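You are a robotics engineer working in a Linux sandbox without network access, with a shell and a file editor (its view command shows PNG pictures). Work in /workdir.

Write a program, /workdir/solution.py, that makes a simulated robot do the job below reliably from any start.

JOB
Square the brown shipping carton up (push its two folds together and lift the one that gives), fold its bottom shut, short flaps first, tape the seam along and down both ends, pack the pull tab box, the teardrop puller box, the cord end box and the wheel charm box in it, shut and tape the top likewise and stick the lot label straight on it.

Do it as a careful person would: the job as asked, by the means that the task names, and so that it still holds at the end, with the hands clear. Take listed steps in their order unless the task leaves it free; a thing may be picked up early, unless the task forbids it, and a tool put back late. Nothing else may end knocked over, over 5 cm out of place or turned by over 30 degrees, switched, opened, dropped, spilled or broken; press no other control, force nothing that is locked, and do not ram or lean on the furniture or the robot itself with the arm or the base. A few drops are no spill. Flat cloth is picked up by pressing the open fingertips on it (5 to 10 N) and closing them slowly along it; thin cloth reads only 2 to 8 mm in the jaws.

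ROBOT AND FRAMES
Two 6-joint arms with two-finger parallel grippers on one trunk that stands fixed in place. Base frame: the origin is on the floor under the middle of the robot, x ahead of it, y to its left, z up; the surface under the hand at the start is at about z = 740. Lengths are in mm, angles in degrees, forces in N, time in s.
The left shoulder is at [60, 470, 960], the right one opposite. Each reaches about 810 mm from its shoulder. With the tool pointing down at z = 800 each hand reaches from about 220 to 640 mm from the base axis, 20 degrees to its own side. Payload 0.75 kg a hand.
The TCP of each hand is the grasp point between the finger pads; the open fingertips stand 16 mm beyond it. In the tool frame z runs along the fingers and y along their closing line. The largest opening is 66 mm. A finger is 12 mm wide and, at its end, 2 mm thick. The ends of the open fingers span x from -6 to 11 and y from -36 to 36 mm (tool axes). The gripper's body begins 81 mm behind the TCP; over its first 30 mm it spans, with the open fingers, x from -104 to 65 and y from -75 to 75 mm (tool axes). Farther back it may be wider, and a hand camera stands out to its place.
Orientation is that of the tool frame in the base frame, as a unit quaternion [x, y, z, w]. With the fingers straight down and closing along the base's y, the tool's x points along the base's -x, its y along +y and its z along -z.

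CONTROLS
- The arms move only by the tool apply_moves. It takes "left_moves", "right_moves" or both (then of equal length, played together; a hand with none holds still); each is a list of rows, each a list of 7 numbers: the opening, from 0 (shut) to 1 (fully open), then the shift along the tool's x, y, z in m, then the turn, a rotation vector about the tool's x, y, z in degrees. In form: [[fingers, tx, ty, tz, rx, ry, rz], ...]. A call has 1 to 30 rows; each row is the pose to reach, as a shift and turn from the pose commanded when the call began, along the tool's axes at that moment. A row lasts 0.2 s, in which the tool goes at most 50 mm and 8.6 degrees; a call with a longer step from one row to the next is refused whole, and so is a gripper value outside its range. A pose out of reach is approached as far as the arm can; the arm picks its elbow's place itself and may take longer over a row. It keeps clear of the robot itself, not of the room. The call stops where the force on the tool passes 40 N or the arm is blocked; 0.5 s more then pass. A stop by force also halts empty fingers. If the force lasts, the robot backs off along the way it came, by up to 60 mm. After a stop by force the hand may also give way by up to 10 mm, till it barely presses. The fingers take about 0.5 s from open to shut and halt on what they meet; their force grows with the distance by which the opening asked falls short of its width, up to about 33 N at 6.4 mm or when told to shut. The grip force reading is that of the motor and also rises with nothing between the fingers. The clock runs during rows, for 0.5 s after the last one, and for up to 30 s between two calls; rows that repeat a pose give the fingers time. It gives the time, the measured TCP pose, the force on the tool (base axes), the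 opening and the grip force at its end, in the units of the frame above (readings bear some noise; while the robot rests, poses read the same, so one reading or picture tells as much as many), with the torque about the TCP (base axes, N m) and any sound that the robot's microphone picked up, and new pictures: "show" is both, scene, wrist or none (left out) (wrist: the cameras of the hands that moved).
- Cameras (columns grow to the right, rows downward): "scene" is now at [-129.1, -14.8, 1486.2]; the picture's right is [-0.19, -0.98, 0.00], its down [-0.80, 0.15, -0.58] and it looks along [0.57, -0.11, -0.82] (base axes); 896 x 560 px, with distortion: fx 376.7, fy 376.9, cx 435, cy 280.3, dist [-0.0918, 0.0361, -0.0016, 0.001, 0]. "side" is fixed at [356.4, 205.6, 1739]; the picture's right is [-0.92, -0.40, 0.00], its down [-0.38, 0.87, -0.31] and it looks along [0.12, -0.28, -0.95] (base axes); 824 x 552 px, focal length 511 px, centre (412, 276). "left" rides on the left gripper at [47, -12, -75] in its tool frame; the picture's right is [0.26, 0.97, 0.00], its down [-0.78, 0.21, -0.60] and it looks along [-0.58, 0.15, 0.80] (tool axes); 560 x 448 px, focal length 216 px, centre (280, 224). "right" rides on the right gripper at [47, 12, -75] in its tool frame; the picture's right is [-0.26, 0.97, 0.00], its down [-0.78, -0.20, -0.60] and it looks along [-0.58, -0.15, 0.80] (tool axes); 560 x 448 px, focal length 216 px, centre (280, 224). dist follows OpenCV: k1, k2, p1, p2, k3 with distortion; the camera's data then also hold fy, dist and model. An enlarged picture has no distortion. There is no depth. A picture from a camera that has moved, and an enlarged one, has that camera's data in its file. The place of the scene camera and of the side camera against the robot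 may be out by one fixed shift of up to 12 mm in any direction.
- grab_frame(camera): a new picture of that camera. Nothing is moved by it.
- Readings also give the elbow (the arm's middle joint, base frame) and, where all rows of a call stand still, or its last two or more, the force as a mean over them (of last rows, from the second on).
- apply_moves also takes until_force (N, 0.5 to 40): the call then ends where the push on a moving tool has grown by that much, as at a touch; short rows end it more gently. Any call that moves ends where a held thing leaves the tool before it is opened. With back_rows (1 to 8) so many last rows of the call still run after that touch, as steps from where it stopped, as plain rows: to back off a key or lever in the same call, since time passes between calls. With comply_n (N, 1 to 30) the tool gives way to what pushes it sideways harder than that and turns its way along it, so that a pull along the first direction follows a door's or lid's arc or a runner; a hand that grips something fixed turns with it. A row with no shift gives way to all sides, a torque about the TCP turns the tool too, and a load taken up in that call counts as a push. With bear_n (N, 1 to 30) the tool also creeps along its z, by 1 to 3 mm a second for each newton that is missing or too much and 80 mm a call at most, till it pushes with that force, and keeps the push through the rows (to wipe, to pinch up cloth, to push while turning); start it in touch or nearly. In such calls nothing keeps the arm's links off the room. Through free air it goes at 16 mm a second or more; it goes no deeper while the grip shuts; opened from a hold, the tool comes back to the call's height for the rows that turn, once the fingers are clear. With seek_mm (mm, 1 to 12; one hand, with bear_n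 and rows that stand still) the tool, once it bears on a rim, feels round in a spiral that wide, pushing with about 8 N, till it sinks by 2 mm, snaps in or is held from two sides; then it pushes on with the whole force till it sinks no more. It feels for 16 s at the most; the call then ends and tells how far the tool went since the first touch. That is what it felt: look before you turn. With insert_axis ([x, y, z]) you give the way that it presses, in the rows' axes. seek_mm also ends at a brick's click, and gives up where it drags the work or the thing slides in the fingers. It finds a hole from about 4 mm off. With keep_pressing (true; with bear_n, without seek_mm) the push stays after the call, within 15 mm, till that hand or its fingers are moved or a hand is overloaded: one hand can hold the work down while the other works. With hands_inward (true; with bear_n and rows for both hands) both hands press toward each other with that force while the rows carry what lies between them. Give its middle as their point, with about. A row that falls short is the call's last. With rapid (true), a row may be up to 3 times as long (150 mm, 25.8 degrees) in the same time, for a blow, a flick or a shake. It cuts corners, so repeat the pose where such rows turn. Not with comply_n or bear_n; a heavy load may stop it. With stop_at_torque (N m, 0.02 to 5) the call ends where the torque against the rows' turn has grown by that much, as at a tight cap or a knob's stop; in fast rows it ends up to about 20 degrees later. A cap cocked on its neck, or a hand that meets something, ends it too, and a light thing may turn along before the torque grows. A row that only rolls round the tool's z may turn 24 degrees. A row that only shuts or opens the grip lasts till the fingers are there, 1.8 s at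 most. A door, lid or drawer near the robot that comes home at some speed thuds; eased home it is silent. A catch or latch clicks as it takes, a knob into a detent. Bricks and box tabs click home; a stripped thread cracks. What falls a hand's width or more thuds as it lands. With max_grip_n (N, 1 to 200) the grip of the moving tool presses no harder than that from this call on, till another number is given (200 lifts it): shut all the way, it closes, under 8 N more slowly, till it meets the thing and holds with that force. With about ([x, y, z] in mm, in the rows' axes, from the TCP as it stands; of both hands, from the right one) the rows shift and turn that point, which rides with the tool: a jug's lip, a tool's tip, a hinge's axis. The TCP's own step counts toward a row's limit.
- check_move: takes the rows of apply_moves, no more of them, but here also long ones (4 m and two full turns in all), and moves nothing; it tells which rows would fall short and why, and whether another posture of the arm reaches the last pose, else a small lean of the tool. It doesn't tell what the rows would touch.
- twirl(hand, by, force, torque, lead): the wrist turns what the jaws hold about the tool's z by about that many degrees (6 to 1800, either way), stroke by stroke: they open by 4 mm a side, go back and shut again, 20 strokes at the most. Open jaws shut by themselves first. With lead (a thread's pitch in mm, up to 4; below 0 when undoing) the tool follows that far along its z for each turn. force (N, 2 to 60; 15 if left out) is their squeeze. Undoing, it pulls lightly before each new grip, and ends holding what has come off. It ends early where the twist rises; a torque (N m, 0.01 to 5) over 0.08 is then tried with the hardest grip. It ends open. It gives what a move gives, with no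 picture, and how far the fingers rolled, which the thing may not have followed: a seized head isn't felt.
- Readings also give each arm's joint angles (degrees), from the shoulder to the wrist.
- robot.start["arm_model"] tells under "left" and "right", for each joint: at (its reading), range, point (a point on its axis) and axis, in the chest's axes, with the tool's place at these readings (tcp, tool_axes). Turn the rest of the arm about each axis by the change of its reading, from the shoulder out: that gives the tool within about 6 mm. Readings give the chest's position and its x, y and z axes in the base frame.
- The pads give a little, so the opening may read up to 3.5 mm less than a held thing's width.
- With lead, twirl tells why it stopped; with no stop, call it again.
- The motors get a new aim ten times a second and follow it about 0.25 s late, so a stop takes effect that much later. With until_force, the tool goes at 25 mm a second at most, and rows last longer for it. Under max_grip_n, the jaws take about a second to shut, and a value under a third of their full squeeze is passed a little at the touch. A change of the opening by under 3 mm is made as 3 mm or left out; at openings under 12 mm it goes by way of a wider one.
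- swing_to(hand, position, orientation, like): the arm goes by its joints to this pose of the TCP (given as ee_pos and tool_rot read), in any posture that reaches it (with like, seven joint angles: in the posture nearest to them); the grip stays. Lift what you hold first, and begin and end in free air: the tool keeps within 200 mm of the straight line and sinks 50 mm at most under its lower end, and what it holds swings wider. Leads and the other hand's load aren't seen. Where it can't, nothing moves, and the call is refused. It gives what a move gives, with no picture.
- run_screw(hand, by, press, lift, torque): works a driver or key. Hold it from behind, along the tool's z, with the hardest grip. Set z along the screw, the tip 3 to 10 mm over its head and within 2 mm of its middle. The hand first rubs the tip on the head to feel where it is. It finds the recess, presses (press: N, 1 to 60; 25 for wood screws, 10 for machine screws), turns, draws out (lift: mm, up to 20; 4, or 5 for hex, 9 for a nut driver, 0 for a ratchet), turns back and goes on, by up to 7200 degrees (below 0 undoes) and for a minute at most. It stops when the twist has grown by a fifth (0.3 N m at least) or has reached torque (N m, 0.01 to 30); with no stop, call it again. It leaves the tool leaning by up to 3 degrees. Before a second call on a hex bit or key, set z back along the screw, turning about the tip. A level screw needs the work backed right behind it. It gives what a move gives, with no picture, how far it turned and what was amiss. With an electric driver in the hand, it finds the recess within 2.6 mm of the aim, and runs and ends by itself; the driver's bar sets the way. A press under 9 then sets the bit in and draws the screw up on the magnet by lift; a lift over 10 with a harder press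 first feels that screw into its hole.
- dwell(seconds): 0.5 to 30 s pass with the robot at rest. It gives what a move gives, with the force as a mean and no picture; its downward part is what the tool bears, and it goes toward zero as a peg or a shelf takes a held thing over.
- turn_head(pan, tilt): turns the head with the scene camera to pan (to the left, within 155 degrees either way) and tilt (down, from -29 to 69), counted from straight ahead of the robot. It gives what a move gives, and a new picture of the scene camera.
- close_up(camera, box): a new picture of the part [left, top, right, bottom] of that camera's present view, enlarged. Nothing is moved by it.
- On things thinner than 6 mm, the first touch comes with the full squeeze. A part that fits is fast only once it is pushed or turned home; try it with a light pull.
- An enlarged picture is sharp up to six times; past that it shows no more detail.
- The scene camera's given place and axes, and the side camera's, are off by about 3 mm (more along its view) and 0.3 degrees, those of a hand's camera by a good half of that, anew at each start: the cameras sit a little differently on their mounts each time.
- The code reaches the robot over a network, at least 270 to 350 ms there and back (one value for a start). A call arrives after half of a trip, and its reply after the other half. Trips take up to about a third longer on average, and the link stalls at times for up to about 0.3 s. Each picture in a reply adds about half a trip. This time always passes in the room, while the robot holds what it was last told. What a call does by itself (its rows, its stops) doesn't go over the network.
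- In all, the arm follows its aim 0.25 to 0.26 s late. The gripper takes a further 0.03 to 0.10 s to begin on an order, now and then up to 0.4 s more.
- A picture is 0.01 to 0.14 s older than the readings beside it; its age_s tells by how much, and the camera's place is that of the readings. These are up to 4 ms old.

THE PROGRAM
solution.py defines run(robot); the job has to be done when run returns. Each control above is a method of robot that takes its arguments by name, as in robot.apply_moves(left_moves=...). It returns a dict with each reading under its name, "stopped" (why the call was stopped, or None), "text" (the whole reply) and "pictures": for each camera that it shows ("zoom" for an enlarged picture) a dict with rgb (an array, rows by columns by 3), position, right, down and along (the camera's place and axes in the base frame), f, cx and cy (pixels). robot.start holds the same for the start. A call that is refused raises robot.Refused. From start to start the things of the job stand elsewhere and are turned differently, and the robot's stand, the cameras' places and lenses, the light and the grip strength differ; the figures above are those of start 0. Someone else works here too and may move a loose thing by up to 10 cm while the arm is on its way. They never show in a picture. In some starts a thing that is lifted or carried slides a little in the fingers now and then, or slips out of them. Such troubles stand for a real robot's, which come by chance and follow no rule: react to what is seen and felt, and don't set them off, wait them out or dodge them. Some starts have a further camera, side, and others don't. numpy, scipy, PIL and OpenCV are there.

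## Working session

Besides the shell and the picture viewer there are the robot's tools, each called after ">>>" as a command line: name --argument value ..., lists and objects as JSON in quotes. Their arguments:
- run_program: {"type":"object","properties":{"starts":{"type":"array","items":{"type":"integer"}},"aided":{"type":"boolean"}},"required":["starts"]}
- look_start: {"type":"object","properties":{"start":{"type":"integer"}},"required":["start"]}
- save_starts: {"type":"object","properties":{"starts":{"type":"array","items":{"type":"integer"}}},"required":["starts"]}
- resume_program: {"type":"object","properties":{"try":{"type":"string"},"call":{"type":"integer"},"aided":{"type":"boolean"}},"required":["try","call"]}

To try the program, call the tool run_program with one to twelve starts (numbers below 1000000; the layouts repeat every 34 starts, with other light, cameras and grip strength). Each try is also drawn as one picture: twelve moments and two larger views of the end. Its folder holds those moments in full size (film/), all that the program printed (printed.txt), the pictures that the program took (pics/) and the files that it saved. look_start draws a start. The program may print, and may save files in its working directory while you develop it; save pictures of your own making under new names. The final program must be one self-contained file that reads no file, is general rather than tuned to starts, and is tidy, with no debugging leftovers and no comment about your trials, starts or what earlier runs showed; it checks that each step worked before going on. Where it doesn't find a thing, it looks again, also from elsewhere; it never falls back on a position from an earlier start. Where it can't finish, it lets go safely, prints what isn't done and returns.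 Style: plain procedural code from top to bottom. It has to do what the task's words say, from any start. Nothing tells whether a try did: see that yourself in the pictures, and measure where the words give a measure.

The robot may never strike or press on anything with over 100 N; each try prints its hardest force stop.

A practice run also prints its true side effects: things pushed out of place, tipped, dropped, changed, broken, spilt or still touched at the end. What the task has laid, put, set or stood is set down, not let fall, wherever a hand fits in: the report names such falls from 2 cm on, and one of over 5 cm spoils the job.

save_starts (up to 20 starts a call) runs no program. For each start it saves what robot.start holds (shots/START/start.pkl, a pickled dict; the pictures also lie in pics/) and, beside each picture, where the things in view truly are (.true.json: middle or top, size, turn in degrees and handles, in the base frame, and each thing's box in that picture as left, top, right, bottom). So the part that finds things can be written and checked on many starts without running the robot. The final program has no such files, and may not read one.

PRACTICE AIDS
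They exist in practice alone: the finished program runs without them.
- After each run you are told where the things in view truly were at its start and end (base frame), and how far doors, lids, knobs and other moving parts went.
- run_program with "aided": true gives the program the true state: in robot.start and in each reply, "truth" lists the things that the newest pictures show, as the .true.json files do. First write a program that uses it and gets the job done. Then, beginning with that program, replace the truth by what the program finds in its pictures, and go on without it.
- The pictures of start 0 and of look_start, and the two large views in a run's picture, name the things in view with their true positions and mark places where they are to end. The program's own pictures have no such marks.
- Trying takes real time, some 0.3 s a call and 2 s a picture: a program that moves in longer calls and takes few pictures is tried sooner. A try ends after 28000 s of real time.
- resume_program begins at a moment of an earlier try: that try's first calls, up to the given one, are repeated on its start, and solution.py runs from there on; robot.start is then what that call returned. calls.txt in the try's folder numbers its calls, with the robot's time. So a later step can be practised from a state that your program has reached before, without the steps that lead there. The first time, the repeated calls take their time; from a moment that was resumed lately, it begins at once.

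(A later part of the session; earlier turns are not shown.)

```bash
cd /workdir && sed -n 700,1250p solution.py
```

```text
    free = [h for h in HANDS if not arm[h]['holds'] and not arm[h]['push'].any()]

    def still(camera):
        pose = glance(name, camera, seen.get(name))
        return pose if pose is not None and moved(seen[name], pose) < (45 if camera in arm and BOXES.get(name) else 15) else None

    def anywhere(camera):
        return glance(name, camera, spot(look(camera, square(home, reach + radius / 2), 0), home, reach))

    def sightings():
        yield from map(still, [hand, 'scene'] if hand else ['scene'])
        rest(*free)
        yield still('scene')
        yield anywhere('scene')
        for h in sorted(free, key=lambda h: abs(RESTS[h][1] - home[1])):
            go(h, gaze(h, (RESTS[h] + vec(*home, 1060)) / 2, vec(*home, TABLE)))
            pose = anywhere(h)
            rest(h)
            yield pose

    for pose in sightings():
        if pose is not None:
            seen[name] = pose
            return pose
    raise Trouble(f'the {name} was not found')


def moved(was, now):
    """About how far, in mm, a thing has moved between two poses."""
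    return np.hypot(np.linalg.norm(now[:2] - was[:2]), upper_side(now[2] - was[2]))


def hover(name, h, place_over, g=1):
    """Takes a hand to place_over(pose of a thing), until the thing is seen to stay there. Gives its pose."""
    pose, stayed = find(name), False
    for _ in range(4):
        p, R = place_over(pose)
        level = max(aim(h)[2], p[2] + 40)
        go(h, to(vec(*aim(h)[:2], level)))
        go(h, via(h, vec(*p[:2], min(level, max(p[2] + 40, 950))), R, g) + [to(p), to()])
        if not stayed:
            was, pose = pose, find(name, h)
            stayed = moved(was, pose) < 12
        if stayed and np.linalg.norm(aim(h) - p) < 1:
            return pose
    raise Trouble(f'the {name} does not stay in its place')


def see_carton(parts_at, spread, *guesses):
    """The opened carton's pose and shape from its silhouette: near one of the guesses, or else all round the best."""
    view = look('scene', np.vstack([part for guess in guesses for part in parts_at(guess)]), 120)
    mask = hue(view, 'card')
    edge = rim(view, mask, [part for guess in guesses for part in parts_at(guess)])

    def fitted(start):
        near = edge[np.abs(gaps(view, edge, parts_at(start))) < 30]
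        shape = fit(lambda x: gaps(view, near, parts_at(x)), start, spread, (12, 8, 6, 4, 3, 2, 2, 1.5, 1.5, 1.5))
        whole = len(outlines(cover(view, parts_at(start)))[0]) / 4
        return np.sum(np.abs(gaps(view, edge, parts_at(shape))) < 2.5) / whole, shape, start

    support, shape, guess = max(map(fitted, guesses), key=lambda found: found[0])
    if support < .5:
        others = [fitted(guess + np.r_[shift, 0]) for shift in block(*[range(-80, 81, 40)] * 2, (-18, 0, 18))]
        support, shape, _ = max([(support + .1, shape, guess)] + others, key=lambda found: found[0])
    require(support > .36, 'the carton does not look as it should')
    return shape


def table_edges():
    """The x of the table's front edge and the y of its left edge."""
    view = look('scene', block((170, 750), (-400, 620), [TABLE]), 0)
    top = overhead(view, np.log(view['light']), (450, 150, 0), TABLE, 450, 3)
    ahead = np.percentile(top[:210, :140], 85, axis=0)
    front = 3 * np.flatnonzero((ahead < np.median(ahead[-30:]) - .4) | (np.arange(140) < 73))[-1] + 3
    bare = overhead(view, (view['warm'] < .3) & (view['light'] > 55), (450, 150, 0), TABLE, 450, 3)
    return front, 310 + 3 * np.r_[bare[204:274, front // 3 + 20:front // 3 + 110].mean(1) < .4, True].argmax()


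# ---------------------------------------------------------------- calibration

# Places and rolls from which each hand's camera views the flat carton.
VIEWS = {'left': [(280, 70, 990, 20), (380, 30, 940, 30), (440, 30, 940, 50), (460, 80, 930, -40), (340, 170, 910, -50),
                  (410, 100, 990, -130), (450, 30, 1020, -160)],
         'right': [(280, -480, 950, -40), (440, -340, 1010, -110), (330, -300, 990, -110), (370, -260, 970, -30),
                   (400, -340, 920, 60), (410, -280, 930, 90), (380, -360, 980, 140)]}

# Unknowns: the carton's pose; each camera's shift and turn on its mount; each arm's joint offsets and shift.
UNKNOWNS = {'scene': slice(3, 9), 'left': slice(9, 24), 'right': slice(24, 39)}
SPREADS = np.r_[[50] * 3, [7] * 3, [.3] * 3, ([1.7] * 3 + [.17] * 3 + [3] * 6 + [6] * 3) * 2]


def sighting(camera, pose):
    """The flat carton's edge in a new picture, and the arm's readings with it."""
    parts = placed(pose, FLAT_CARTON)
    view = look(camera, at(pose, block((-122, 122), (-260, 110), [TABLE + 6])), 50)
    shot = dict(camera=camera, f=view['f'], centre=view['centre'], edge=rim(view, card(view, parts), parts))
    if camera in arm:
        shot.update(read=arm[camera]['read'], q=vec(latest[camera + '_joint angles'])[JOINTS])
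    return shot


def sighting_gaps(shots, x):
    parts, each = placed(x[:3], FLAT_CARTON), []
    for shot in shots:
        camera, error = shot['camera'], x[UNKNOWNS[shot['camera']]]
        p, R = np.zeros(3), np.eye(3)
        if camera in arm:
            (p0, R0, _, _), (p1, R1, _, _) = forward(camera, shot['q']), forward(camera, shot['q'] + error[6:12])
            p, R = shot['read'][0] + p1 - p0 + error[12:], R1 @ R0.T @ shot['read'][1]
        view = dict(shot, position=p + R @ (eyes[camera]['position'] + error[:3]), axes=R @ rot(error[3:6]) @ eyes[camera]['axes'])
        each.append(gaps(view, shot['edge'], parts))
    return each


def calibrate():
    """Brings both arms and all cameras into one frame by viewing the flat carton from many sides."""
    for _ in range(3):
        pose = find('flat carton')
        shots = [sighting('scene', pose)]
        for places in zip(*VIEWS.values()):
            move(*[gaze(h, vec(place[:3]), at(pose, [0, -75, TABLE]), place[3]) for h, place in zip(HANDS, places)])
            shots += [sighting(h, pose) for h in HANDS]
        rest(*HANDS)
        if moved(pose, find('flat carton')) > 2:
            continue
        shots = [shot for shot in shots if len(shot['edge']) > 30]
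        x = fit(lambda x: np.concatenate(sighting_gaps(shots, x)), np.r_[pose, np.zeros(36)], SPREADS,
                (20, 12, 12, 8, 6, 4, 3, 2, 2, 1.5) + (1,) * 10)
        good = [shot['camera'] for shot, gap in zip(shots, sighting_gaps(shots, x)) if np.median(np.abs(gap)) < 1.5]
        if 'scene' in good and all(good.count(h) >= 5 for h in HANDS):
            break
    else:
        raise Trouble('the arms and cameras could not be calibrated')
    for camera, eye in eyes.items():
        error = x[UNKNOWNS[camera]]
        eye.update(position=eye['position'] + error[:3], axes=rot(error[3:6]) @ eye['axes'])
        if camera in arm:
            arm[camera].update(offset=error[6:12], shift=error[12:])
    take_readings(dict(latest))
    for h in HANDS:
        restart(h)
    seen['flat carton'] = x[:3]


# ---------------------------------------------------------------- making room

PLATE_FRONT, PLATE_TOP = 185, 846
HAND_BODY = np.vstack([block((-22, 30), (-75, 75), (-108, -81)), block([65], (-24, 24), (-95, -73)), block([-104], (-22, 22), (-140, -100))])
OPEN_FINGERS = np.vstack([block((-3 - .33 * d, 8 + .27 * d), (-35 - .35 * d, 35 + .35 * d), [16 - d]) for d in range(0, 80, 10)])
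LIP_PLACES, HOOK_X, SQUARE = (0, 25, 50), -35, 85.5


def outline(pose, xs, ys):
    """A rectangle on the table, by its corners in order."""
    return at(pose, [(xs[0], ys[0], 0), (xs[1], ys[0], 0), (xs[1], ys[1], 0), (xs[0], ys[1], 0)])[:, :2]


def apart(a, b):
    """The gap between two such rectangles; below zero they overlap."""
    gaps_found = []
    for one, other in ((a, b), (b, a)):
        normal = (np.roll(one, -1, 0) - one)[:, ::-1] * [1, -1]
        normal /= np.linalg.norm(normal, axis=1, keepdims=True)
        gaps_found.append(((other @ normal.T).min(0) - (one * normal).sum(1)).max())
    return max(gaps_found)


def feeder_outline():
    return outline(seen['label'], (-58, 88), (-61, 61))


def gun_outlines():
    return [outline(seen['tape gun'], *sides) for sides in (((-16, 92), (-30, 48)), ((-1, 77), (-45, 63)), ((-154, 0), (-31, -6)),
                                                           ((-35, 155), (-64, 25)))]


def hook(pose, angle, out=0):
    """Place and orientation for the right finger that holds the right fold up while the walls stand at that angle."""
    fold = vec(HOOK_X, -110 - 150 * cosd(angle) - 4 * sind(angle), 744 + 150 * sind(angle) - 4 * cosd(angle))
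    under, slope = np.interp(angle, [2, 25], [4, 14]), max(angle, 54)
    return (at(pose, fold + under * vec(0, cosd(slope), -sind(slope)) - out * vec(0, sind(slope), cosd(slope))),
            rz(pose[2]) @ rx(np.interp(angle, [60, 150], [30, 50])) @ DOWN)


def lip_hold(pose, x, y, z):
    """Place and orientation for the shut left fingers, leaning back so that the upper layer can rise past them."""
    return at(pose, [x, y, z]), rz(pose[2]) @ ry(-48) @ rx(-10) @ rz(-79) @ DOWN


def far_things():
    """Points of whatever stands behind the flat carton, told by its sharp edges."""
    x, y = seen['label'][:2]
    view = look('scene', block((x, x + 200), (y - 550, y), [TABLE]), 0)
    dy, dx = np.gradient(overhead(view, cv2.GaussianBlur(np.log(view['light']), (0, 0), 1.5), (x + 230, y - 320, 0), TABLE, 220, 2), 2)
    points = np.argwhere(np.hypot(dx, dy)[:, :90] > .025)[::5, ::-1] * 2.0 + [x + 10, y - 540]
    known = [outline(seen['flat carton'], (-140, 145), (-280, 130)), outline(seen['tape gun'], (-160, 240), (-140, 80))]
    return vec([(x + 200, y)] + [p for p in points if all(cv2.pointPolygonTest(k.astype(np.float32), tuple(p), False) < 0 for k in known)])


def room_round(pose, ys):
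    """The gap between the carton, reaching that far to its right and left, and the other things."""
    beyond = (site['behind'] - pose[:2]) @ rz(pose[2])[:2, :2]
    return min(np.maximum(beyond[:, 0] - 122, beyond[:, 1] - ys[1] - 30).min(),
               *[apart(outline(pose, (-122, 122), ys), thing) for thing in site['things']])


def lip_room(pose, y):
    return min(hand_room(*lip_hold(pose, -129, y, 742)), hand_room(*lip_hold(pose, -112, y, 739)))


def squaring_room(pose):
    """The least room, in mm, that the arms, the table and the other things leave for squaring the carton at a pose."""
    return min(max(lip_room(pose, y) - y / 5 for y in LIP_PLACES), room_round(pose, (-262, 198)),
               555 - np.linalg.norm(at(pose, [HOOK_X, -170, 1000]) - arm['right']['shoulder']),
               at(pose, [(-125, -265, 0), (HOOK_X - 30, -373, 0)])[:, 0].min() - PLATE_FRONT,
               at(pose, [(-140, 50, 0), (-125, 0, 0), (HOOK_X - 10, -275, 0)])[:, 0].min() - site['front'],
               *[apart(outline(pose, (HOOK_X - 25, HOOK_X + 25), (-360, -260)), thing) for thing in site['things']])


def squaring_pose():
    """A pose with room for squaring, near to where the flat carton lies."""
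    def merit(pose):
        return min(squaring_room(pose), 15) - np.linalg.norm((pose - seen['flat carton']) * [1, 1, 3]) / 30

    best = max([seen['flat carton'], *block(range(400, 540, 20), range(-280, 0, 20), range(-36, 10, 9))], key=merit)
    for step in (10, 5):
        best = max(best + block(*[(-step, 0, step)] * 3) * [1, 1, .45], key=merit)
    return best


def drag_flat_carton(goal):
    """Slides the flat carton to the goal under the right fingertips, which twist the farther the more they slip on it."""
    def press(place, z, push=(0, 0, 0)):
        return to(at(place, [0, -120, z]), rz(between(pose[2], place[2], twist)) @ DOWN, 1, push)

    def fits(pose, slack):
        return squaring_room(pose) > min(squaring_room(goal), 12) - slack

    def path(detour):
        middle = (pose + goal) / 2 + detour * [1, 1, (goal - pose)[2] / 100]
        return [between(a, b, f) for a, b in ((pose, middle), (middle, goal)) for f in (1 / 3, 2 / 3, 1)]

    arm['right']['contact'] = TIP
    pose, twist = find('flat carton'), 1
    for _ in range(10):
        if fits(pose, 5):
            return
        way = path(max(block(*[range(-60, 61, 30)] * 3), key=lambda detour: sum(
            min(room_round(p, (-260, 110)), 6) for p in path(detour)) - np.linalg.norm(detour) / 20))
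        go('right', via('right', *press(pose, 860)[:3]))
        if moved(pose, find('flat carton')) > 6:
            pose = seen['flat carton']
            continue
        go('right', press(pose, 765), step=25)
        go('right', [press(pose, 749), press(pose, 749, -5 * UP), to()], step=5)
        pulls = [3 * unit(at(b, [0, -120, 0]) - at(a, [0, -120, 0]) + UP) - 5 * UP for a, b in zip([pose] + way, way)]
        go('right', [press(p, 749, pull) for p, pull in zip(way, pulls)] + [to(), to(), to(push=-2 * UP)], step=8, turn=2.5)
        go('right', [press(goal, 753), press(goal, 765), press(goal, 900)], step=25)
        seen['flat carton'] = goal
        was, pose = pose, find('flat carton')
        turned = (pose[2] - was[2]) / (goal[2] - was[2]) if abs(goal[2] - was[2]) > 5 else 1
        twist = np.clip(twist / np.clip(turned, .4, 1.5), 1, 1.7)
    require(fits(pose, 15), 'the flat carton could not be slid to a free place')


def survey():
    """Finds the things, moves the gun aside, and chooses where on the table to work."""
    site['front'], site['left'] = table_edges()
    for name in ('label', *BOXES):
        find(name)
    site['gun'] = find('tape gun')
    if site['gun'][1] > -505:
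        attempt(move_gun, vec(site['gun'][0], -535, site['gun'][2]))
    site.update(things=gun_outlines() + [feeder_outline()], behind=far_things(),
                hand=np.vstack([HAND_BODY, body_as_read(*lip_hold(vec(430, -130, -20), -120, 25, 745))]))
    site['squaring'], ahead = squaring_pose(), np.clip(site['front'] - 305, 0, 20)
    site.update(standing=vec(385 + ahead, -45, 0), taping=vec(378 + ahead, -94 + ahead / 2, 21),
                packing=vec(min(375 + ahead, seen['label'][0] - 192), 50, -2),
                work=[outline((0, 0, 0), (0, 900), (-400, 150)), outline((0, 0, 0), (0, 500), (-400, 228)),
                      outline(site['squaring'], (-130, 130), (0, 200))])


# ---------------------------------------------------------------- boxes

HEMMED_IN, NEAREST_GRIP = 500, 255


def box_outline(pose):
    return outline(pose, (-45, 45), (-26, 26))


def box_grip(pose, floor, lean, low, tilt=0):
    """Place and orientation of fingertips that hold a box that low, leaning along it, with the box rocked on an edge by tilt."""
    edge = 26 * np.sign(tilt)
    return (at(pose, vec(0, -edge, floor) + rx(tilt) @ [15 - (lean - 20) * .8, edge, low]),
            rz(pose[2]) @ rx(tilt) @ ry(-lean) @ DOWN)


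def body_as_read(p, R):
    """The left hand's body about a pose as the robot itself reckons it, which keeps that off its base plate."""
    a = arm['left']
    q = posture('left', p, R)
    (p0, R0, _, _), (p1, R1, _, _) = forward('left', q), forward('left', q - a['offset'])
    return (HAND_BODY @ R1.T + p1 - p0 - a['shift']) @ R0


def hand_room(p, R):
    """The room, in mm, that a pose of the left fingertips leaves to the base plate and to the end of the arm's easy reach."""
    body = (site['hand'] - TIP) @ R.T + p
    return min(np.maximum(body[:, 0] - PLATE_FRONT, body[:, 2] - PLATE_TOP).min(),
               570 - np.linalg.norm(p - 216 * R[:, 2] - arm['left']['shoulder']))


def strain(p, R):
    """How awkward a pose of the left fingertips is for the arm; under 100 it is easy."""
    cramped = 8 * max(0, 10 - hand_room(p, R))
    if cramped > 300:
        return 1000
    p = p - R @ TIP
    q, miss = inverse('left', p, R, posture('left', p, R))
    return (cramped + 50 * miss + abs(q[5]) / 2 + abs(q[3]) / 4 + 5 * max(0, 30 - q[4])
            + 10 * max(0, abs(q[3]) - 150, abs(q[5]) - 150))


def finger_room(name, p, R, out):
    """The gap that the open fingers leave to the other boxes and the feeder on their way to a grip, which ends against out."""
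    way = [p, p + 18 * out] + [p + between(36 * out, -85 * R[:, 2], f) for f in (0, .25, .5, .75)]
    points = np.vstack([(OPEN_FINGERS - TIP) @ R.T + place for place in way])
    solids = [(seen[other], (45, 26, TABLE + BOX_HEIGHT)) for other in BOXES if other != name and other in seen]
    solids += [(seen['label'], (58, 39, LABEL_LEVEL + 2)), (shifted(seen['label'], 24, 0), (64, 61, LABEL_LEVEL + 2))]
    return min((np.abs((points - at(pose, [0, 0, 0])) @ rz(pose[2])) - reach).max(1).min() for pose, reach in solids)


def grip_place(pose, lean, low, tilt):
    """Place and orientation of the fingertips for picking a box off the table, and the direction that they come from."""
    p, R = box_grip(pose, TABLE, lean, low, tilt)
    return p + .45 * tilt * rz(pose[2])[:, 1], R, rz(pose[2]) @ rx(tilt) @ UP


def easiest_grip(name, pose, low, leans=(20,), tilts=(0,)):
    """How awkward the best grip on a box is, and that grip: the box's pose (maybe turned by half), lean and tilt."""
    grips = []
    for way in (pose, pose + [0, 0, 180]):
        for lean, tilt, _ in block(leans, tilts, [0]):
            room = min(finger_room(name, *grip_place(way, lean, low, tilt)), apart(box_outline(pose), feeder_outline()) + 3)
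            cost = 2 * HEMMED_IN
            if room >= -1 and pose[0] > NEAREST_GRIP:
                cost = strain(*box_grip(way, TABLE + 10, lean, 10, tilt)) + HEMMED_IN * (room < 4 - low / 5)
            grips.append((cost + 12 * max(0, 7 - room) + lean - 20 + 2.5 * abs(tilt), way, lean, tilt))
    return min(grips, key=lambda grip: grip[0])


def crowds_carton(pose):
    """Tells whether a box has come so near the standing carton that the hand would strike that."""
    return (bool(carton) and parking_room(pose, site['work']) < 0
            and apart(box_outline(pose), outline(carton['pose'], (-78, 78), (-114, 114))) < 75)


def take_box(name, low, height, leans=(20,), tilts=(0,)):
    """Picks a box up by its long sides and lifts it by that height."""
    a = arm['left']
    a['contact'] = TIP
    grip = []

    def place_over(pose):
        cost, *grip[:] = easiest_grip(name, pose, low, leans, tilts)
        require(cost < 2 * HEMMED_IN and not crowds_carton(pose), f'there is no room to grip the {name}')
        p, R = box_grip(grip[0], TABLE, grip[1], 10, grip[2])
        return p - 85 * R[:, 2], R

    for tries_left in (2, 1, 0):
        pose = hover(name, 'left', place_over)
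        was, lean, tilt = grip
        pose = vec(*pose[:2], was[2] + upper_side(pose[2] - was[2]))
        p, R, out = grip_place(pose, lean, low, tilt)
        go('left', to(p + (46 - low) * out, R))
        settle('left')
        now = glance(name, 'left', pose)
        if not tries_left or now is not None and moved(pose, now) < 6:
            break
        go('left', to(p - 85 * R[:, 2]))
    go('left', [to(p)] + SHUT_JAWS + [to(), to()], step=10, max_grip_n=14)
    if not 46 < a['width'] < 56 + abs(tilt) / 4:
        raise Trouble(f'the {name} was not gripped')
    a['holds'] = name
    go('left', [to(p + 15 * UP), to(p + height * UP)], step=20)


def put_box(pose, floor, clear, lean, low, tilt=0):
    """Sets the held box down there, from that height; tilted, it lands on one edge and rocks flat."""
    p, R = box_grip(pose, floor, lean, low, tilt)
    above, out = vec(p[0], p[1], clear), rz(pose[2]) @ rx(tilt) @ UP
    go('left', via('left', above, R))
    settle('left')
    go('left', [to(p + 18 * UP)], step=15)
    go('left', [to(p + UP), to()], step=5)
    arm['left']['holds'] = None
    go('left', [to(p + 2 * UP, g=.92), to(), to(), to(p + 25 * out), to(above + 9 * (out - UP))], step=20)
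    go('left', to(g=1), max_grip_n=200)


def parking_room(pose, zones):
    return min(apart(box_outline(pose), zone) for zone in zones)


def neighbours(name):
    return [box_outline(seen[other]) for other in BOXES if other != name and other in seen] + [feeder_outline()]


def slide_box(name):
    """Slides a box that the open fingers can't get round to a freer place, under the shut fingertips."""
    def press(pose, z):
        outward = np.r_[pose[:2] - arm['left']['shoulder'][:2], 0]
        lean = np.interp(np.linalg.norm(outward), [450, 600], [0, 22]) if pose[0] < 320 else 22
        return vec(*pose[:2], TABLE + BOX_HEIGHT + z), leaning(unit(outward), lean, np.cross(UP, outward))

    def merit(place):
        passing = min(parking_room(between(pose, place, f), others) for f in (.2, .4, .6, .8, 1))
        on_table = min(place[0] - max(site['front'] + 30, 280), site['left'] - 40 - place[1])
        fingers = max(finger_room(name, *grip_place(place + [0, 0, turn], 20, 10, 0)) for turn in (0, 180))
        return (min(parking_room(place, neighbours(name)), 35) + 2 * min(fingers, 10) + min(on_table, 0) - moved(pose, place) / 8
                - 100 * (passing < min(parking_room(pose, others), 5) - 1))

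    arm['left']['contact'] = TIP
    pose = hover(name, 'left', lambda pose: (press(pose, 75)[0] - 20 * press(pose, 0)[1][:, 2], press(pose, 0)[1]))
    others = neighbours(name) + [outline(carton['pose'], (-80, 80), (-116, 116)) if carton else outline(seen['flat carton'], (-121, 121), (-261, 111))]
    place = max(pose + block(range(-70, 71, 10), range(-70, 71, 10), [0]), key=merit)
    pull = 2 * unit(np.r_[(place - pose)[:2], 1]) - 4 * UP
    go('left', [to(*press(pose, 55), 0), to(), to(), to(*press(pose, 12))], step=15)
    settle('left')
    go('left', [to(*press(pose, 0)), to(push=-4 * UP), to(), to(press(place, 0)[0], push=pull), to(), to(push=SLACK), to(press(place, 15)[0])], step=5)
    go('left', to(press(place, 90)[0]))
    seen[name] = place


def park_box(name):
    """Sees to it that a box stands on the left, clear of the work and easy to grip."""
    pose, leans, tilts = find(name), (20, 35), (0, -10, 10, -20, 20)
    if parking_room(pose, site['work']) > 0 and easiest_grip(name, pose, 20)[0] < 170:
        return
    if easiest_grip(name, pose, 10, leans, tilts)[0] >= HEMMED_IN:
        slide_box(name)
        pose = find(name)
    lean = easiest_grip(name, pose, 10, leans, tilts)[2]
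    places = sorted(block(range(290, 620, 3), range(200, 480, 10), [90]), key=lambda place: place[0] + abs(place[1] - 290) / 3)
    for gap, place in product((np.clip((400 - site['front']) / 3, 28, 33), 28), places):
        corners = box_outline(place)
        if (corners[:, 0].min() > site['front'] + 5 and corners[:, 1].max() < site['left'] - 5 and parking_room(place, site['work']) > 5
                and parking_room(place, neighbours(name)) > gap and easiest_grip(name, place, 10, [lean])[0] < 150):
            break
    else:
        raise Trouble(f'there is no place for the {name}')
    passing = min(apart(outline(between(pose, place, f), (-50, 50), (-50, 50)), feeder_outline()) for f in (0, .2, .4, .6, .8))
    height = 72 if passing > 15 else 104
    take_box(name, 10, height, [lean], tilts)
    put_box(easiest_grip(name, place, 10, [lean])[1], TABLE, TABLE + 12 + height, lean, 10)
    seen[name] = place
    go('left', to(vec(*aim('left')[:2], 860)))
    require(parking_room(find(name, 'left'), site['work']) > -5, f'the {name} is still in the way')


def park_boxes():
    """Parks the boxes, the freest and farthest left first."""
    waiting = list(BOXES)
    while waiting:
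        name = max(waiting, key=lambda name: min(finger_room(name, *grip_place(seen[name], 20, 10, 0)), 8) + seen[name][1] / 100)
        attempt(park_box, name)
        waiting.remove(name)
    rest('left')


# ---------------------------------------------------------------- squaring

def tube(shape):
    """The opened carton on its side: shape is its pose and the angle of its end walls."""
    base = block((-120, 120), np.array([-1, 1]) * (111 + 3 * sind(shape[3])), [741])
    return [at(shape, np.vstack([base, base + [0, -150 * cosd(shape[3]), 4 + 152 * sind(shape[3])]]))]


def follow_tube():
    """Looks again at the lying carton, flat or opened, and gives its pose."""
    if seen['tube'][3] > 10:
        seen['tube'] = see_carton(tube, [15, 15, 8, 15], seen['tube'])
    else:
        pose = glance('flat carton', 'scene', seen['tube'][:3])
        require(pose is not None, 'the flat carton is not where it was')
        seen['tube'] = np.r_[pose, 2]
    return seen['tube'][:3]


def hold_lip(pose, y):
    """Presses the left fingers on the narrow lip by which the carton's lower layer stands out."""
    go('left', to(*lip_hold(pose, -129, y + 15, 762)), step=20)
    go('left', to(*lip_hold(pose, -129, y + 15, 750)), step=5)
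    require(feel({'left': -UP}, hold=2), 'the table was not felt')
    table, lift, ahead = point('left')[2], 6.5, rz(pose[2])[:, 0]
    for _ in range(4):
        go('left', [to(*lip_hold(pose, -129, y + 15, table + lift + 9), push=SLACK), to(), to(g=0), to(), to(*lip_hold(pose, -128, y, table + lift)), to()], step=5)
        settle('left')
        go('left', [to(*lip_hold(pose, -116, y, table + lift)), to(*lip_hold(pose, -113, y, table + lift - 3))], step=3)
        feel({'left': unit(.35 * ahead - UP)}, hold=5)
        height = point('left')[2] - table
        if 1.5 < height < 6:
            go('left', [to(push=2 * ahead - 10 * UP), to()])
            if lag('left')[2] < 3:
                return
        lift += -2 if height > 6 else 1
        leave_lip()
        pose = follow_tube()
    raise Trouble('the lip of the carton was not felt')


def leave_lip():
    """Rolls the left fingertips, which frees them where they have dug into the card, and takes them off it."""
    lip, R = point('left'), arm['left']['R']
    for roll in (40, 60, -40):
        go('left', [to(lip, push=-2 * UP), to(R=R @ rz(roll)), to(), to(push=SLACK), to(lip + 22 * UP), to()], step=5)
        if np.linalg.norm(lag('left')) < 5.5:
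            return
    raise Trouble('the carton clings to the left fingers')


def hold_flap(pose, y):
    """Presses the left fingers on the lower flap, which the opened carton has laid bare."""
    go('left', [to(*lip_hold(pose, -130, y, 764)), to(*lip_hold(pose, -115, y, 757))], step=15)
    settle('left')
    require(feel({'left': -UP}, hold=5), "the carton's flap was not felt")
    go('left', [to(push=-9 * UP), to()])


def leave_tube(pose, y, low):
    """Takes the left fingers off the squared carton while the right hand holds it down, as the card may cling to them."""
    across = rz(pose[2])[:, 1]
    go('right', [to(aim('right') - 10 * across + 50 * UP), to(at(pose, [HOOK_X, -10, 918]) + low)])
    go('right', [to(at(pose, [HOOK_X, -10, 897]) + low), to(push=-4.5 * UP), to()], step=5)
    leave_lip()
    go('left', to(*lip_hold(pose, -150, y + 60, 900)), step=20)
    go('right', [to(push=SLACK), to(aim('right') + 30 * UP), to(at(pose, [HOOK_X, -225, 975]))], step=20)
    rest('left')
    follow_tube()
    require(seen['tube'][3] > SQUARE - 4, 'the carton fell back')


def square_carton():
    """Holds the left fold's side down, pushes the right fold toward it and lifts that until the carton stays square."""
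    if 'tube' in seen:
        rest(*HANDS)
        seen['tube'] = see_carton(tube, [30, 30, 15, 15], *[np.r_[seen['tube'][:3], angle] for angle in (3, 30, 55, 80)])
        seen['flat carton'] = seen['tube'][:3]
        if seen['tube'][3] > SQUARE:
            return
```

```bash
cd /workdir && sed -n 1250,1660p solution.py
```

```text
            return
    if 'tube' not in seen or seen['tube'][3] <= 10:
        drag_flat_carton(site['squaring'])
        seen['tube'] = np.r_[seen['flat carton'], 2]
    arm['left']['contact'], arm['right']['contact'] = vec(6, 2, 16), vec(2.5, -33, 16)
    pose, angle = seen['tube'][:3], seen['tube'][3]
    y = max(LIP_PLACES, key=lambda y: min(lip_room(pose, y), 18) - y / 8)
    fold, R = hook(pose, angle)
    beside = -22 * rz(pose[2])[:, 1]
    move(via('left', *lip_hold(pose, -135, y + 40, 850), 0), via('right', fold + beside + 105 * UP, R, 1))
    require(moved(pose, follow_tube()) < (15 if angle > 10 else 6), 'the carton was moved')
    (hold_lip if angle < 25 else hold_flap)(pose, y)
    pose, low, seat = follow_tube() if angle <= 10 else pose, 0, point('left')[2]
    across = rz(pose[2])[:, 1]

    def sweep(start, end, push):
        angles = np.linspace(start, end, int(abs(end - start) / 5.5) + 2)
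        go('right', [to(hook(pose, a)[0] + low, hook(pose, a)[1], push=push * across) for a in angles], step=10)

    was_flat = angle <= 10
    if not was_flat:
        go('right', to(hook(pose, angle)[0] + beside), step=15)
    else:
        go('right', [to(at(pose, [HOOK_X, -272, 765]))], step=20)
        go('right', [to(at(pose, [HOOK_X, -272, 750]))], step=5)
        feel({'right': -UP}, hold=2)
        low, angle = (point('right')[2] - TABLE) * UP, 45
        under = hook(pose, 2, -1)[0] + low
        go('right', [to(vec(*aim('right')[:2], under[2]), push=SLACK), to(), to(under, push=1.5 * across)], step=3)
        sweep(5, 40, 1)
        seen['tube'][3] = 40
        follow_tube()
        if seen['tube'][3] < 28 or point('left')[2] < seat - 2:
            sweep(35, 5, 0)
            raise Trouble('the carton did not open')
    for fold_count in range(1, 6):
        sweep(angle, 110, 1)
        if point('left')[2] > seat - 2:
            go('right', [to(hook(pose, a)[0] + low, hook(pose, a)[1], push=1.5 * across - down * UP)
                         for a, down in ((116, 1), (122, 2), (128, 4), (134, 7))] + [to()] * 10, step=10)
            sweep(130, 110, 0)
        sweep(105, 70, 0)
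        seen['tube'][3], angle = 86, 70
        pose = follow_tube()
        require(seen['tube'][3] < 100, 'the carton caught on the hand')
        held = point('left')[2] > seat - 2
        if seen['tube'][3] > SQUARE - max(0, fold_count - 2) and not (was_flat and held and fold_count == 1):
            break
        require(held, 'the left fingers slipped off the carton')
    else:
        raise Trouble('the carton does not stay square')
    leave_tube(pose, y, low)


def stand_carton_up(goal):
    """Pinches the upper flap of the carton's bottom and stands the carton on its head at the goal."""
    def pinch(Q, middle, bend=0, back=0):
        R = ry(bend) @ axes([cosd(30), sind(30), 0], -UP)
        return middle + Q @ ([-46, 0, 76.5] + ry(bend) @ [-62, 0, 0] - back * R[:, 2]), Q @ R

    a = arm['right']
    a['contact'] = PAD
    shape = seen['tube'] = see_carton(tube, [40, 40, 20, 5], seen['tube'])
    lying, middle = rz(shape[2]), at(shape, [0, -75 * cosd(shape[3]), 818])
    p, R = pinch(lying, middle, 15, 45)
    go('right', via('right', p + 60 * UP, R, .8) + [to(p - 4 * UP)])
    tops = [shifted(s, 0, -150 * cosd(s[3])) for s in (shape, see_carton(tube, [30, 30, 15, 5], shape))]
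    require(moved(*tops) < 12, 'the carton was moved')
    go('right', [to(pinch(lying, middle, 15)[0] - 8 * UP), to(g=.4), to(*pinch(lying, middle, 15), 0), to(), to(), to()], step=15)
    if a['width'] < .8:
        raise Trouble("the carton's flap was not gripped")
    a['holds'] = 'carton'
    go('right', to(*pinch(lying, middle + 25 * UP, 5)), step=10)
    upright, way = rz(goal[2]) @ ry(90), []
    for f in (.25, .5, .75, 1):
        Q = rot(f * rotvec(upright @ lying.T)) @ lying
        lowest_corner = np.abs(Q[2]) @ [122, 114, 78]
        way.append(to(*pinch(Q, vec(between(middle, goal, f)[0], middle[1], TABLE + 22 + 10 * f + lowest_corner))))
    go('right', way + [to(*pinch(upright, vec(*goal[:2], 885)))], step=25, turn=5)
    go('right', [to(*pinch(upright, vec(*goal[:2], 859))), to()], step=6)
    a['holds'] = None
    go('right', [to(g=.6), to(), to(), to(aim('right') - 55 * a['R'][:, 2])], step=15)
    stand_at(goal)
    carton.update(top=BOTTOM, bent={})
    rest('right')
    locate()
    require(moved(goal, carton['pose']) < 60, 'the carton does not stand where it should')


# ---------------------------------------------------------------- folding

HALF_LENGTH = 114
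FLAPS = {'left': ((-70.5, 70.5), (108, 112)), 'right': ((-70.5, 70.5), (-112, -108)),
         'near': ((-77.5, -73.5), (-107.5, 107.5)), 'far': ((73.5, 77.5), (-107.5, 107.5))}
BOTTOM, TOP = 909, 836
TIP = vec(2.5, 0, 16)
PAD = vec(2.5, 0, 6)
SLACK = np.zeros(3)
SHUT_JAWS = [to(g=0), to(), to(), to()]
carton = {}


def stand_at(pose):
    """Notes where the carton stands: s runs along its seam to the left, c across it away from the robot."""
    c, s, _ = rz(pose[2]).T
    carton.update(pose=vec(pose), centre=vec(pose[0], pose[1], 0), yaw=pose[2], s=s, c=c)
    return s, c


def standing(shape):
    """The standing carton and its upright flaps: shape is its pose and the angle by which it is out of square."""
    top = carton['top']
    body = np.vstack([block((-77.5, 77.5), (-107.5, 107.5), (741, top - 1)), block((-70.5, 70.5), (-112, 112), (741, top - 1)),
                      block((-77.5, 77.5), (-111, 111), (top - 92, top - 4))])
    parts = [body] + [block(*FLAPS[name], (top - 4, top + 72)) for name in FLAPS if name not in carton['bent']]
    return [at(shape, part + np.outer(part[:, 0], [0, sind(shape[3]), 0])) for part in parts]


def locate():
    """Looks where the standing carton is now."""
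    return stand_at(see_carton(standing, [40, 40, 15, 4], np.r_[carton['pose'], 0])[:3])


def on(s, c, z):
    return carton['centre'] + s * carton['s'] + c * carton['c'] + z * UP


def leaning(toward, by, closing):
    """Tool orientation for fingers that point down and, by that angle, toward a level direction."""
    return axes(toward * sind(by) - UP * cosd(by), closing)


def short_flap_arc(end, hinge, angle, off=0):
    """The place for a fingertip that pushes a short flap (end: 1 left, -1 right) which stands at that angle."""
    r = 62 - angle / 6
    return on(end * (111 - r * sind(angle) + (7 + off) * cosd(angle)), 0, hinge + r * cosd(angle) + (7 + off) * sind(angle))


def pinch_flap(name, pinch):
    """Pinches a flap with the right hand, trying also to either side of where it should stand. Gives its angle."""
    for angle in (carton['bent'].get(name, 0) + off for off in (0, 25, -25)):
        go('right', [to(*pinch(angle, 45), .65), to(*pinch(angle, 20)), to(*pinch(angle))] + SHUT_JAWS)
        if arm['right']['width'] > .8:
            return angle
        go('right', [to(g=.65), to(), to(*pinch(angle, 45))])
    raise Trouble(f'the {name} flap was not gripped')


def bend_right_flap(goal):
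    """Bends the right flap in a pinch, which does not shear the carton, and draws the carton to the goal by it."""
    def pinch(angle, back=0):
        Q, R = rot(-carton['c'] * angle), leaning(carton['c'], 25, carton['s'])
        return on(-111, -10, carton['top'] - 6) + Q @ (67 * UP - back * R[:, 2]), Q @ R

    arm['right']['contact'] = PAD
    go('right', via('right', *pinch(0, 55), .65))
    locate()
    go('right', [to(*pinch(a)) for a in [*range(pinch_flap('right', pinch) + 8, 40, 8), 40, 32, 24]], turn=4)
    was, way, carton['bent']['right'] = carton['pose'], [], 15
    for f in (.25, .5, .75, 1):
        stand_at(between(was, goal, f))
        way.append(to(*pinch(22)))
    go('right', way + [to(), to(g=.35), to(), to(*pinch(22, 45))], step=15, turn=4)


def fold_short_flaps():
    """Creases the right flap until it stays down, and leaves the left hand holding the left one down."""
    s, c, hinge, bent = carton['s'], carton['c'], carton['top'] - 6, carton['bent']
    arm['right']['contact'] = arm['left']['contact'] = TIP
    move(via('left', on(175, 0, hinge + 70), leaning(-s, 28, c), 1), via('right', on(-150, 0, hinge + 120), leaning(s, 50, -c), 1))
    s, c = locate()
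    if bent['right'] < 50:
        move([to(on(135, 0, hinge - 5)), to(on(120, 0, hinge - 5))],
             [to(short_flap_arc(-1, hinge, 10, 25)), to(short_flap_arc(-1, hinge, 18, 4))], step=20)
        pushes = [(a, 3 * cosd(a) * s) for a in (30, 45, 60, 75, 90)]
        move([to(push=-f / 2) for a, f in pushes],
             [to(short_flap_arc(-1, hinge, a), push=f - 4 * sind(a) * UP) for a, f in pushes] + [to()], step=8)
        move([to(push=SLACK), to(aim('left') + 15 * s)], [to(short_flap_arc(-1, hinge, 70, 10), push=SLACK), to(on(-100, 0, hinge + 85))])
        bent['right'] = 50
    move([to(g=0), to(short_flap_arc(1, hinge, 0, 10) + 20 * c)], [to(on(-100, 0, hinge + 85)), to(R=leaning(c, 10, s))])
    for along in (-100, -106, -94):
        s, c = locate()
        go('right', to(on(along, 0, hinge + 60)))
        settle('right', within=2)
        go('right', [to(on(along, 0, hinge + 20)), to(on(along + 3, 0, hinge - 23)), to()], step=12)
        if lag('right')[2] > -14:
            break
        go('right', [to(on(along, 0, hinge + 20)), to(on(along, 0, hinge + 85))], step=20)
    else:
        raise Trouble('the right flap could not be creased')
    go('right', [to(on(-109, 0, hinge - 23), g=14 / 66), to(), to()], step=12)
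    go('right', [to(g=.5), to(on(-88, 0, hinge - 20), g=.8)], step=8)
    pushes = [(a, 4 * cosd(a) * s) for a in (0, 15, 30, 45, 60, 75, 92)]
    move([to(short_flap_arc(1, hinge, a) + 20 * c, push=-f - 3 * sind(a) * UP) for a, f in pushes] + [to()],
         [to(push=f) for a, f in pushes], step=8)
    bent['left'] = 50
    require(np.linalg.norm(lag('left')) < 20, 'the left flap did not fold')
    go('right', [to(on(-92, 0, hinge - 20), g=1, push=SLACK), to(), to(on(-92, 0, hinge + 95))], step=20)


def gapes():
    """Tells whether the hole between the short flaps shows, as it does unless the long ones lie flat."""
    far, near = (vec([on(s, side * c, carton['top']) for s in range(-32, -4, 3) for c in range(10, 52, 3)]) for side in (1, -1))
    view = look('scene', np.vstack([far, near]))
    dark = sample(view, view['light'], far) < .6 * np.median(sample(view, view['light'], near))
    return np.mean(dark | ~sample(view, hue(view, 'card'), far)) > .4


def hold_shut():
    """Presses both long flaps flat under the left fingertips."""
    top = carton['top']
    if not arm['left']['push'].any():
        s, c = locate()
        arm['left']['contact'] = TIP
        go('left', to(vec(*aim('left')[:2], max(aim('left')[2], top + 85))))
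        go('left', via('left', on(75, 0, top + 85), leaning(-s, 28, c), 1) + [to(on(75, 0, top + 28), push=-4 * UP)], step=20)
    go('left', [to(on(75, 0, top + 16), g=.7, push=-8 * UP), to(on(75, 0, top + 4), g=.5, push=-15 * UP), to()], step=5)
    locate()
    require(abs(point('left')[2] - top - 2) < 11 and not gapes(), 'the flaps do not lie flat')


def fold_long_flaps():
    """Creases the long flaps in a pinch and hands one after the other over to the left fingers, which hold them shut."""
    hinge, bent = carton['top'] - 2, carton['bent']
    arm['right']['contact'], arm['left']['contact'] = PAD, TIP

    def pinch(side, angle, back=0):
        Q, R = rot(-side * carton['s'] * angle), leaning(carton['s'], 58, side * carton['c'])
        return on(-94, side * 75.5, hinge) + Q @ (63 * UP - back * R[:, 2]), Q @ R

    def slide_off(place):
        go('right', [to(*place, .35), to(), to(place[0] - 42 * s + 8 * UP)], step=15)

    near, far = partial(pinch, -1), partial(pinch, 1)
    go('right', via('right', on(-150, -76, hinge + 125), near(0)[1], .65))
    s, c = locate()
    go('right', [to(*near(a)) for a in [*range(pinch_flap('near', near) + 8, 48, 8), 48]], turn=4)
    require(np.linalg.norm(lag('right')) < 18, 'the near flap did not fold')
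    bent['near'] = 42
    off_flap = [to(on(100, 20, hinge + 28), push=SLACK), to(on(165, 0, hinge + 85))]
    go('left', off_flap if arm['left']['push'].any() else via('left', on(165, 0, hinge + 85), leaning(-s, 28, c), 0))
    go('right', [to(*near(a)) for a in (56, 64, 72, 76)], turn=4.5)
    go('left', [to(on(80, -32, hinge + 70), leaning(-s, 28, c)), to(on(75, -32, hinge + 22), push=-2 * UP), to()], step=15)
    slide_off(near(68))
    go('left', [to(on(75, -30, hinge + 6), push=-11 * UP), to(), to(push=-8 * UP)], step=5)
    go('right', via('right', on(-145, 60, hinge + 110), far(0)[1], .65))
    s, c = locate()
    go('right', [to(*far(a)) for a in [*range(pinch_flap('far', far) + 8, 72, 8), 72]], turn=4)
    bent['far'] = 42
    require(np.linalg.norm(lag('right')) < 18, 'the far flap did not fold')
    go('left', [to(on(75, -34, hinge + 22), push=SLACK), to(on(75, -38, hinge + 45)), to(on(75, -30, hinge + 68))], step=12)
    go('left', [to(on(75, -16, hinge + 68), g=1), to(), to(), to(on(75, -9, hinge + 46)), to(on(75, 0, hinge + 28), push=-4 * UP)], step=12)
    slide_off(far(62))
    go('right', to(aim('right') - 55 * s + 42 * UP))
    hold_shut()


def shut_flaps(goal):
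    """Folds the flaps that are still to be folded, the short ones first."""
    if 'right' not in carton['bent']:
        bend_right_flap(goal)
    else:
        rest(*HANDS)
        locate()
        if astray(8):
            shift_carton(site['taping'])
    if 'near' not in carton['bent']:
        fold_short_flaps()
    fold_long_flaps()


# ---------------------------------------------------------------- taping

GRIP_ON_GUN, ROLLER_ON_GUN = vec(-42, -18.3, 774), vec(141.5, -50.5, 769)
GUN_RIM = disc(37.5, 9, 53.5, [TABLE])
MIDDLE = vec(2.5, 0, 0)
AS_GRIPPED = vec(0, 0, 0, 0, -10, 0)
gun = {}


def in_hand(points, slip):
    """Points of the gun in the right tool's frame, when the gun has slipped by this shift and turn in the jaws."""
    return (points - GRIP_ON_GUN) @ DOWN @ rot(slip[3:]).T + MIDDLE + slip[:3]


def see_gun_in_hand():
    """Looks how the gun has slipped in the right hand, and gives the distance by which that moves its roller."""
    a = arm['right']

    def parts_at(slip):
        return [in_hand(part, slip) @ a['facing'].T + a['at'] for part in (GUN_HUB, GUN_HANDLE)]

    guesses = [AS_GRIPPED + [0, 0, 0, 0, pivot, 0] for pivot in (-8, 0, 12, 24, 36)]
    view = look('right', parts_at(np.zeros(6))[0], 90)
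    view['light'][cover(view, [block((-150, -25), (27, 120), (-24, -14)) @ a['facing'].T + a['at']])] = 0
    edge = rim(view, hue(view, 'pink'), [part for guess in guesses for part in parts_at(guess)])
    if len(edge) < 60:
        return np.inf
    found = [fit(lambda x: gaps(view, edge, parts_at(x)), guess, [6, .7, 2, 1, 20, 1]) for guess in guesses]
    gun['slip'] = max(found, key=lambda slip: (abs(slip[4]) < 50) * np.sum(np.abs(gaps(view, edge, parts_at(slip))) < 1.5))
    return np.linalg.norm(in_hand(ROLLER_ON_GUN, gun['slip']) - in_hand(ROLLER_ON_GUN, AS_GRIPPED))


def gun_leaning(by):
    """Tool orientation in which the gun's handle leads along the seam, raised by that angle."""
    return rz(gun['skew']) @ axes(carton['c'], UP * cosd(by) - carton['s'] * sind(by)) @ rot(gun['slip'][3:]).T


def skew_gun():
    """Sets the gun as little askew to the seam as the forearm's range allows at the carton's right end."""
    a = arm['right']
    for gun['skew'] in range(0, -6, -1):
        R = gun_leaning(92)
        q, _ = inverse('right', on(-150, 0, carton['top'] - 20) - R @ a['contact'], R, a['q'])
        if abs(q[3] - a['offset'][3]) < 170:
            break


def draw_gun_near():
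    """Drags the gun by its handle to where the hand can get upright over it, if it lies farther off."""
    a = arm['right']
    pose = find('tape gun')
    handle = at(pose, GRIP_ON_GUN - [20, 0, 0])
    outward = vec(*(at(pose, GRIP_ON_GUN) - a['shoulder'])[:2], 0)
    too_far = np.linalg.norm(outward) - 520
    if too_far > 35:
        R = rot(min(too_far / 3.5, 35) * np.cross(unit(outward), UP)) @ rz(pose[2]) @ DOWN
        near = handle - too_far * unit(outward)
        go('right', via('right', handle - 90 * R[:, 2], R, 1) + [to(handle - 40 * R[:, 2])])
        settle('right', within=2)
        go('right', [to(handle), to(g=.3), to(), to(), to(near), to(g=1), to(), to(), to(near + 70 * UP)], step=10)
        rest('right')


def grip_gun():
    """Grips the gun's handle next to the roll and gives the gun's pose."""
    a = arm['right']
    a['contact'], gun['slip'] = MIDDLE, AS_GRIPPED.copy()
    draw_gun_near()
    pose = hover('tape gun', 'right', lambda pose: (at(pose, GRIP_ON_GUN) + 70 * UP, rz(pose[2]) @ DOWN))
    grip, R = gun_raised(pose, 0)[:2]
    go('right', to(grip + 28 * UP, R))
    settle('right')
    go('right', [to(grip)] + SHUT_JAWS, step=10)
    require(18 < a['width'] < 26, 'the tape gun was not gripped')
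    a.update(holds='tape gun', load=2.6, load_at=vec(-70, 25, 0))
    return pose


def gun_raised(pose, f, lift=0):
    """The way point at which the gun from that pose is rolled onto its rim, f of the way to where it can be lifted."""
    turn = rz(between(pose[2], 30, f)) @ rx(-62 * f)
    height = TABLE + lift - ((GUN_RIM - GRIP_ON_GUN) @ turn.T)[:, 2].min()
    return to(vec(*between(at(pose, GRIP_ON_GUN)[:2], (385, -490), f), height), turn @ DOWN @ rot(gun['slip'][3:]).T)


def gun_aloft():
    return to(vec(450, -420, 1020), rz(75) @ ry(45) @ rx(-78) @ DOWN)


def gun_over(x):
    """The way point at which the hand carries the gun over the seam, clear of the carton."""
    R = rz(-4 * (x < 0)) @ axes(carton['c'] + .08 * UP, UP * cosd(66) - carton['s'] * sind(66))
    return to(on(x, 0, carton['top'] + 222), R, push=SLACK)


def move_gun(place):
    """Moves the gun to that place, barely off the table, unless it lies there already."""
    if moved(find('tape gun'), place) > 25:
        pose = grip_gun()
        go('right', [gun_raised(pose, 0, 12), gun_raised(place, 0, 12)], step=15)
        put_gun_down(place)
        rest('right')
        require(moved(find('tape gun'), place) < 25, 'the tape gun is not in its place')


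def take_gun():
    """Flat, the gun would pivot in the jaws; so it is rolled onto its rim before it is lifted."""
    pose = grip_gun()
    go('right', [gun_raised(pose, f) for f in np.linspace(.125, 1, 8)], step=15, turn=4)
    go('right', [gun_raised(pose, 1, 60), gun_aloft()], step=20, turn=5)
    require(see_gun_in_hand() < 35, 'the tape gun slipped in the hand')


def put_gun_down(pose):
    a = arm['right']
    a['contact'] = MIDDLE
    if aim('right')[2] > 900 or aim('right')[2] > 850 and aim('right')[1] > -370:
        x = (aim('right') - carton['centre']) @ carton['s']
        if x > -250:
            go('right', [gun_over(min(x, 200)), gun_over(-172)], step=25, turn=5)
        go('right', gun_aloft(), step=25, turn=5)
        see_gun_in_hand()
        a['contact'] = in_hand(GRIP_ON_GUN, gun['slip'])
        go('right', gun_raised(pose, 1, 60), step=25, turn=5)
    if a['R'][2, 2] > -.8:
        go('right', [gun_raised(pose, f) for f in np.linspace(1, .125, 8)], step=12, turn=4)
    go('right', [gun_raised(pose, 0), to()], step=8, turn=4)
    a.update(holds=None, load=0.0)
    go('right', [to(), to(g=.8), to(), to(), to(aim('right') + 60 * UP), to(aim('right') + 180 * UP)])
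    seen['tape gun'] = pose


def pry(angle):
    """Reckons with the gun as turned by that angle between the jaws, which a push across it pries apart."""
    gun['slip'][5] = angle
    arm['right']['contact'] = in_hand(ROLLER_ON_GUN, gun['slip'])


def tape_wall(end, lean, heights):
    """Rolls along an end wall (1 left, -1 right), turning the hand toward it until the roller presses hard enough."""
```

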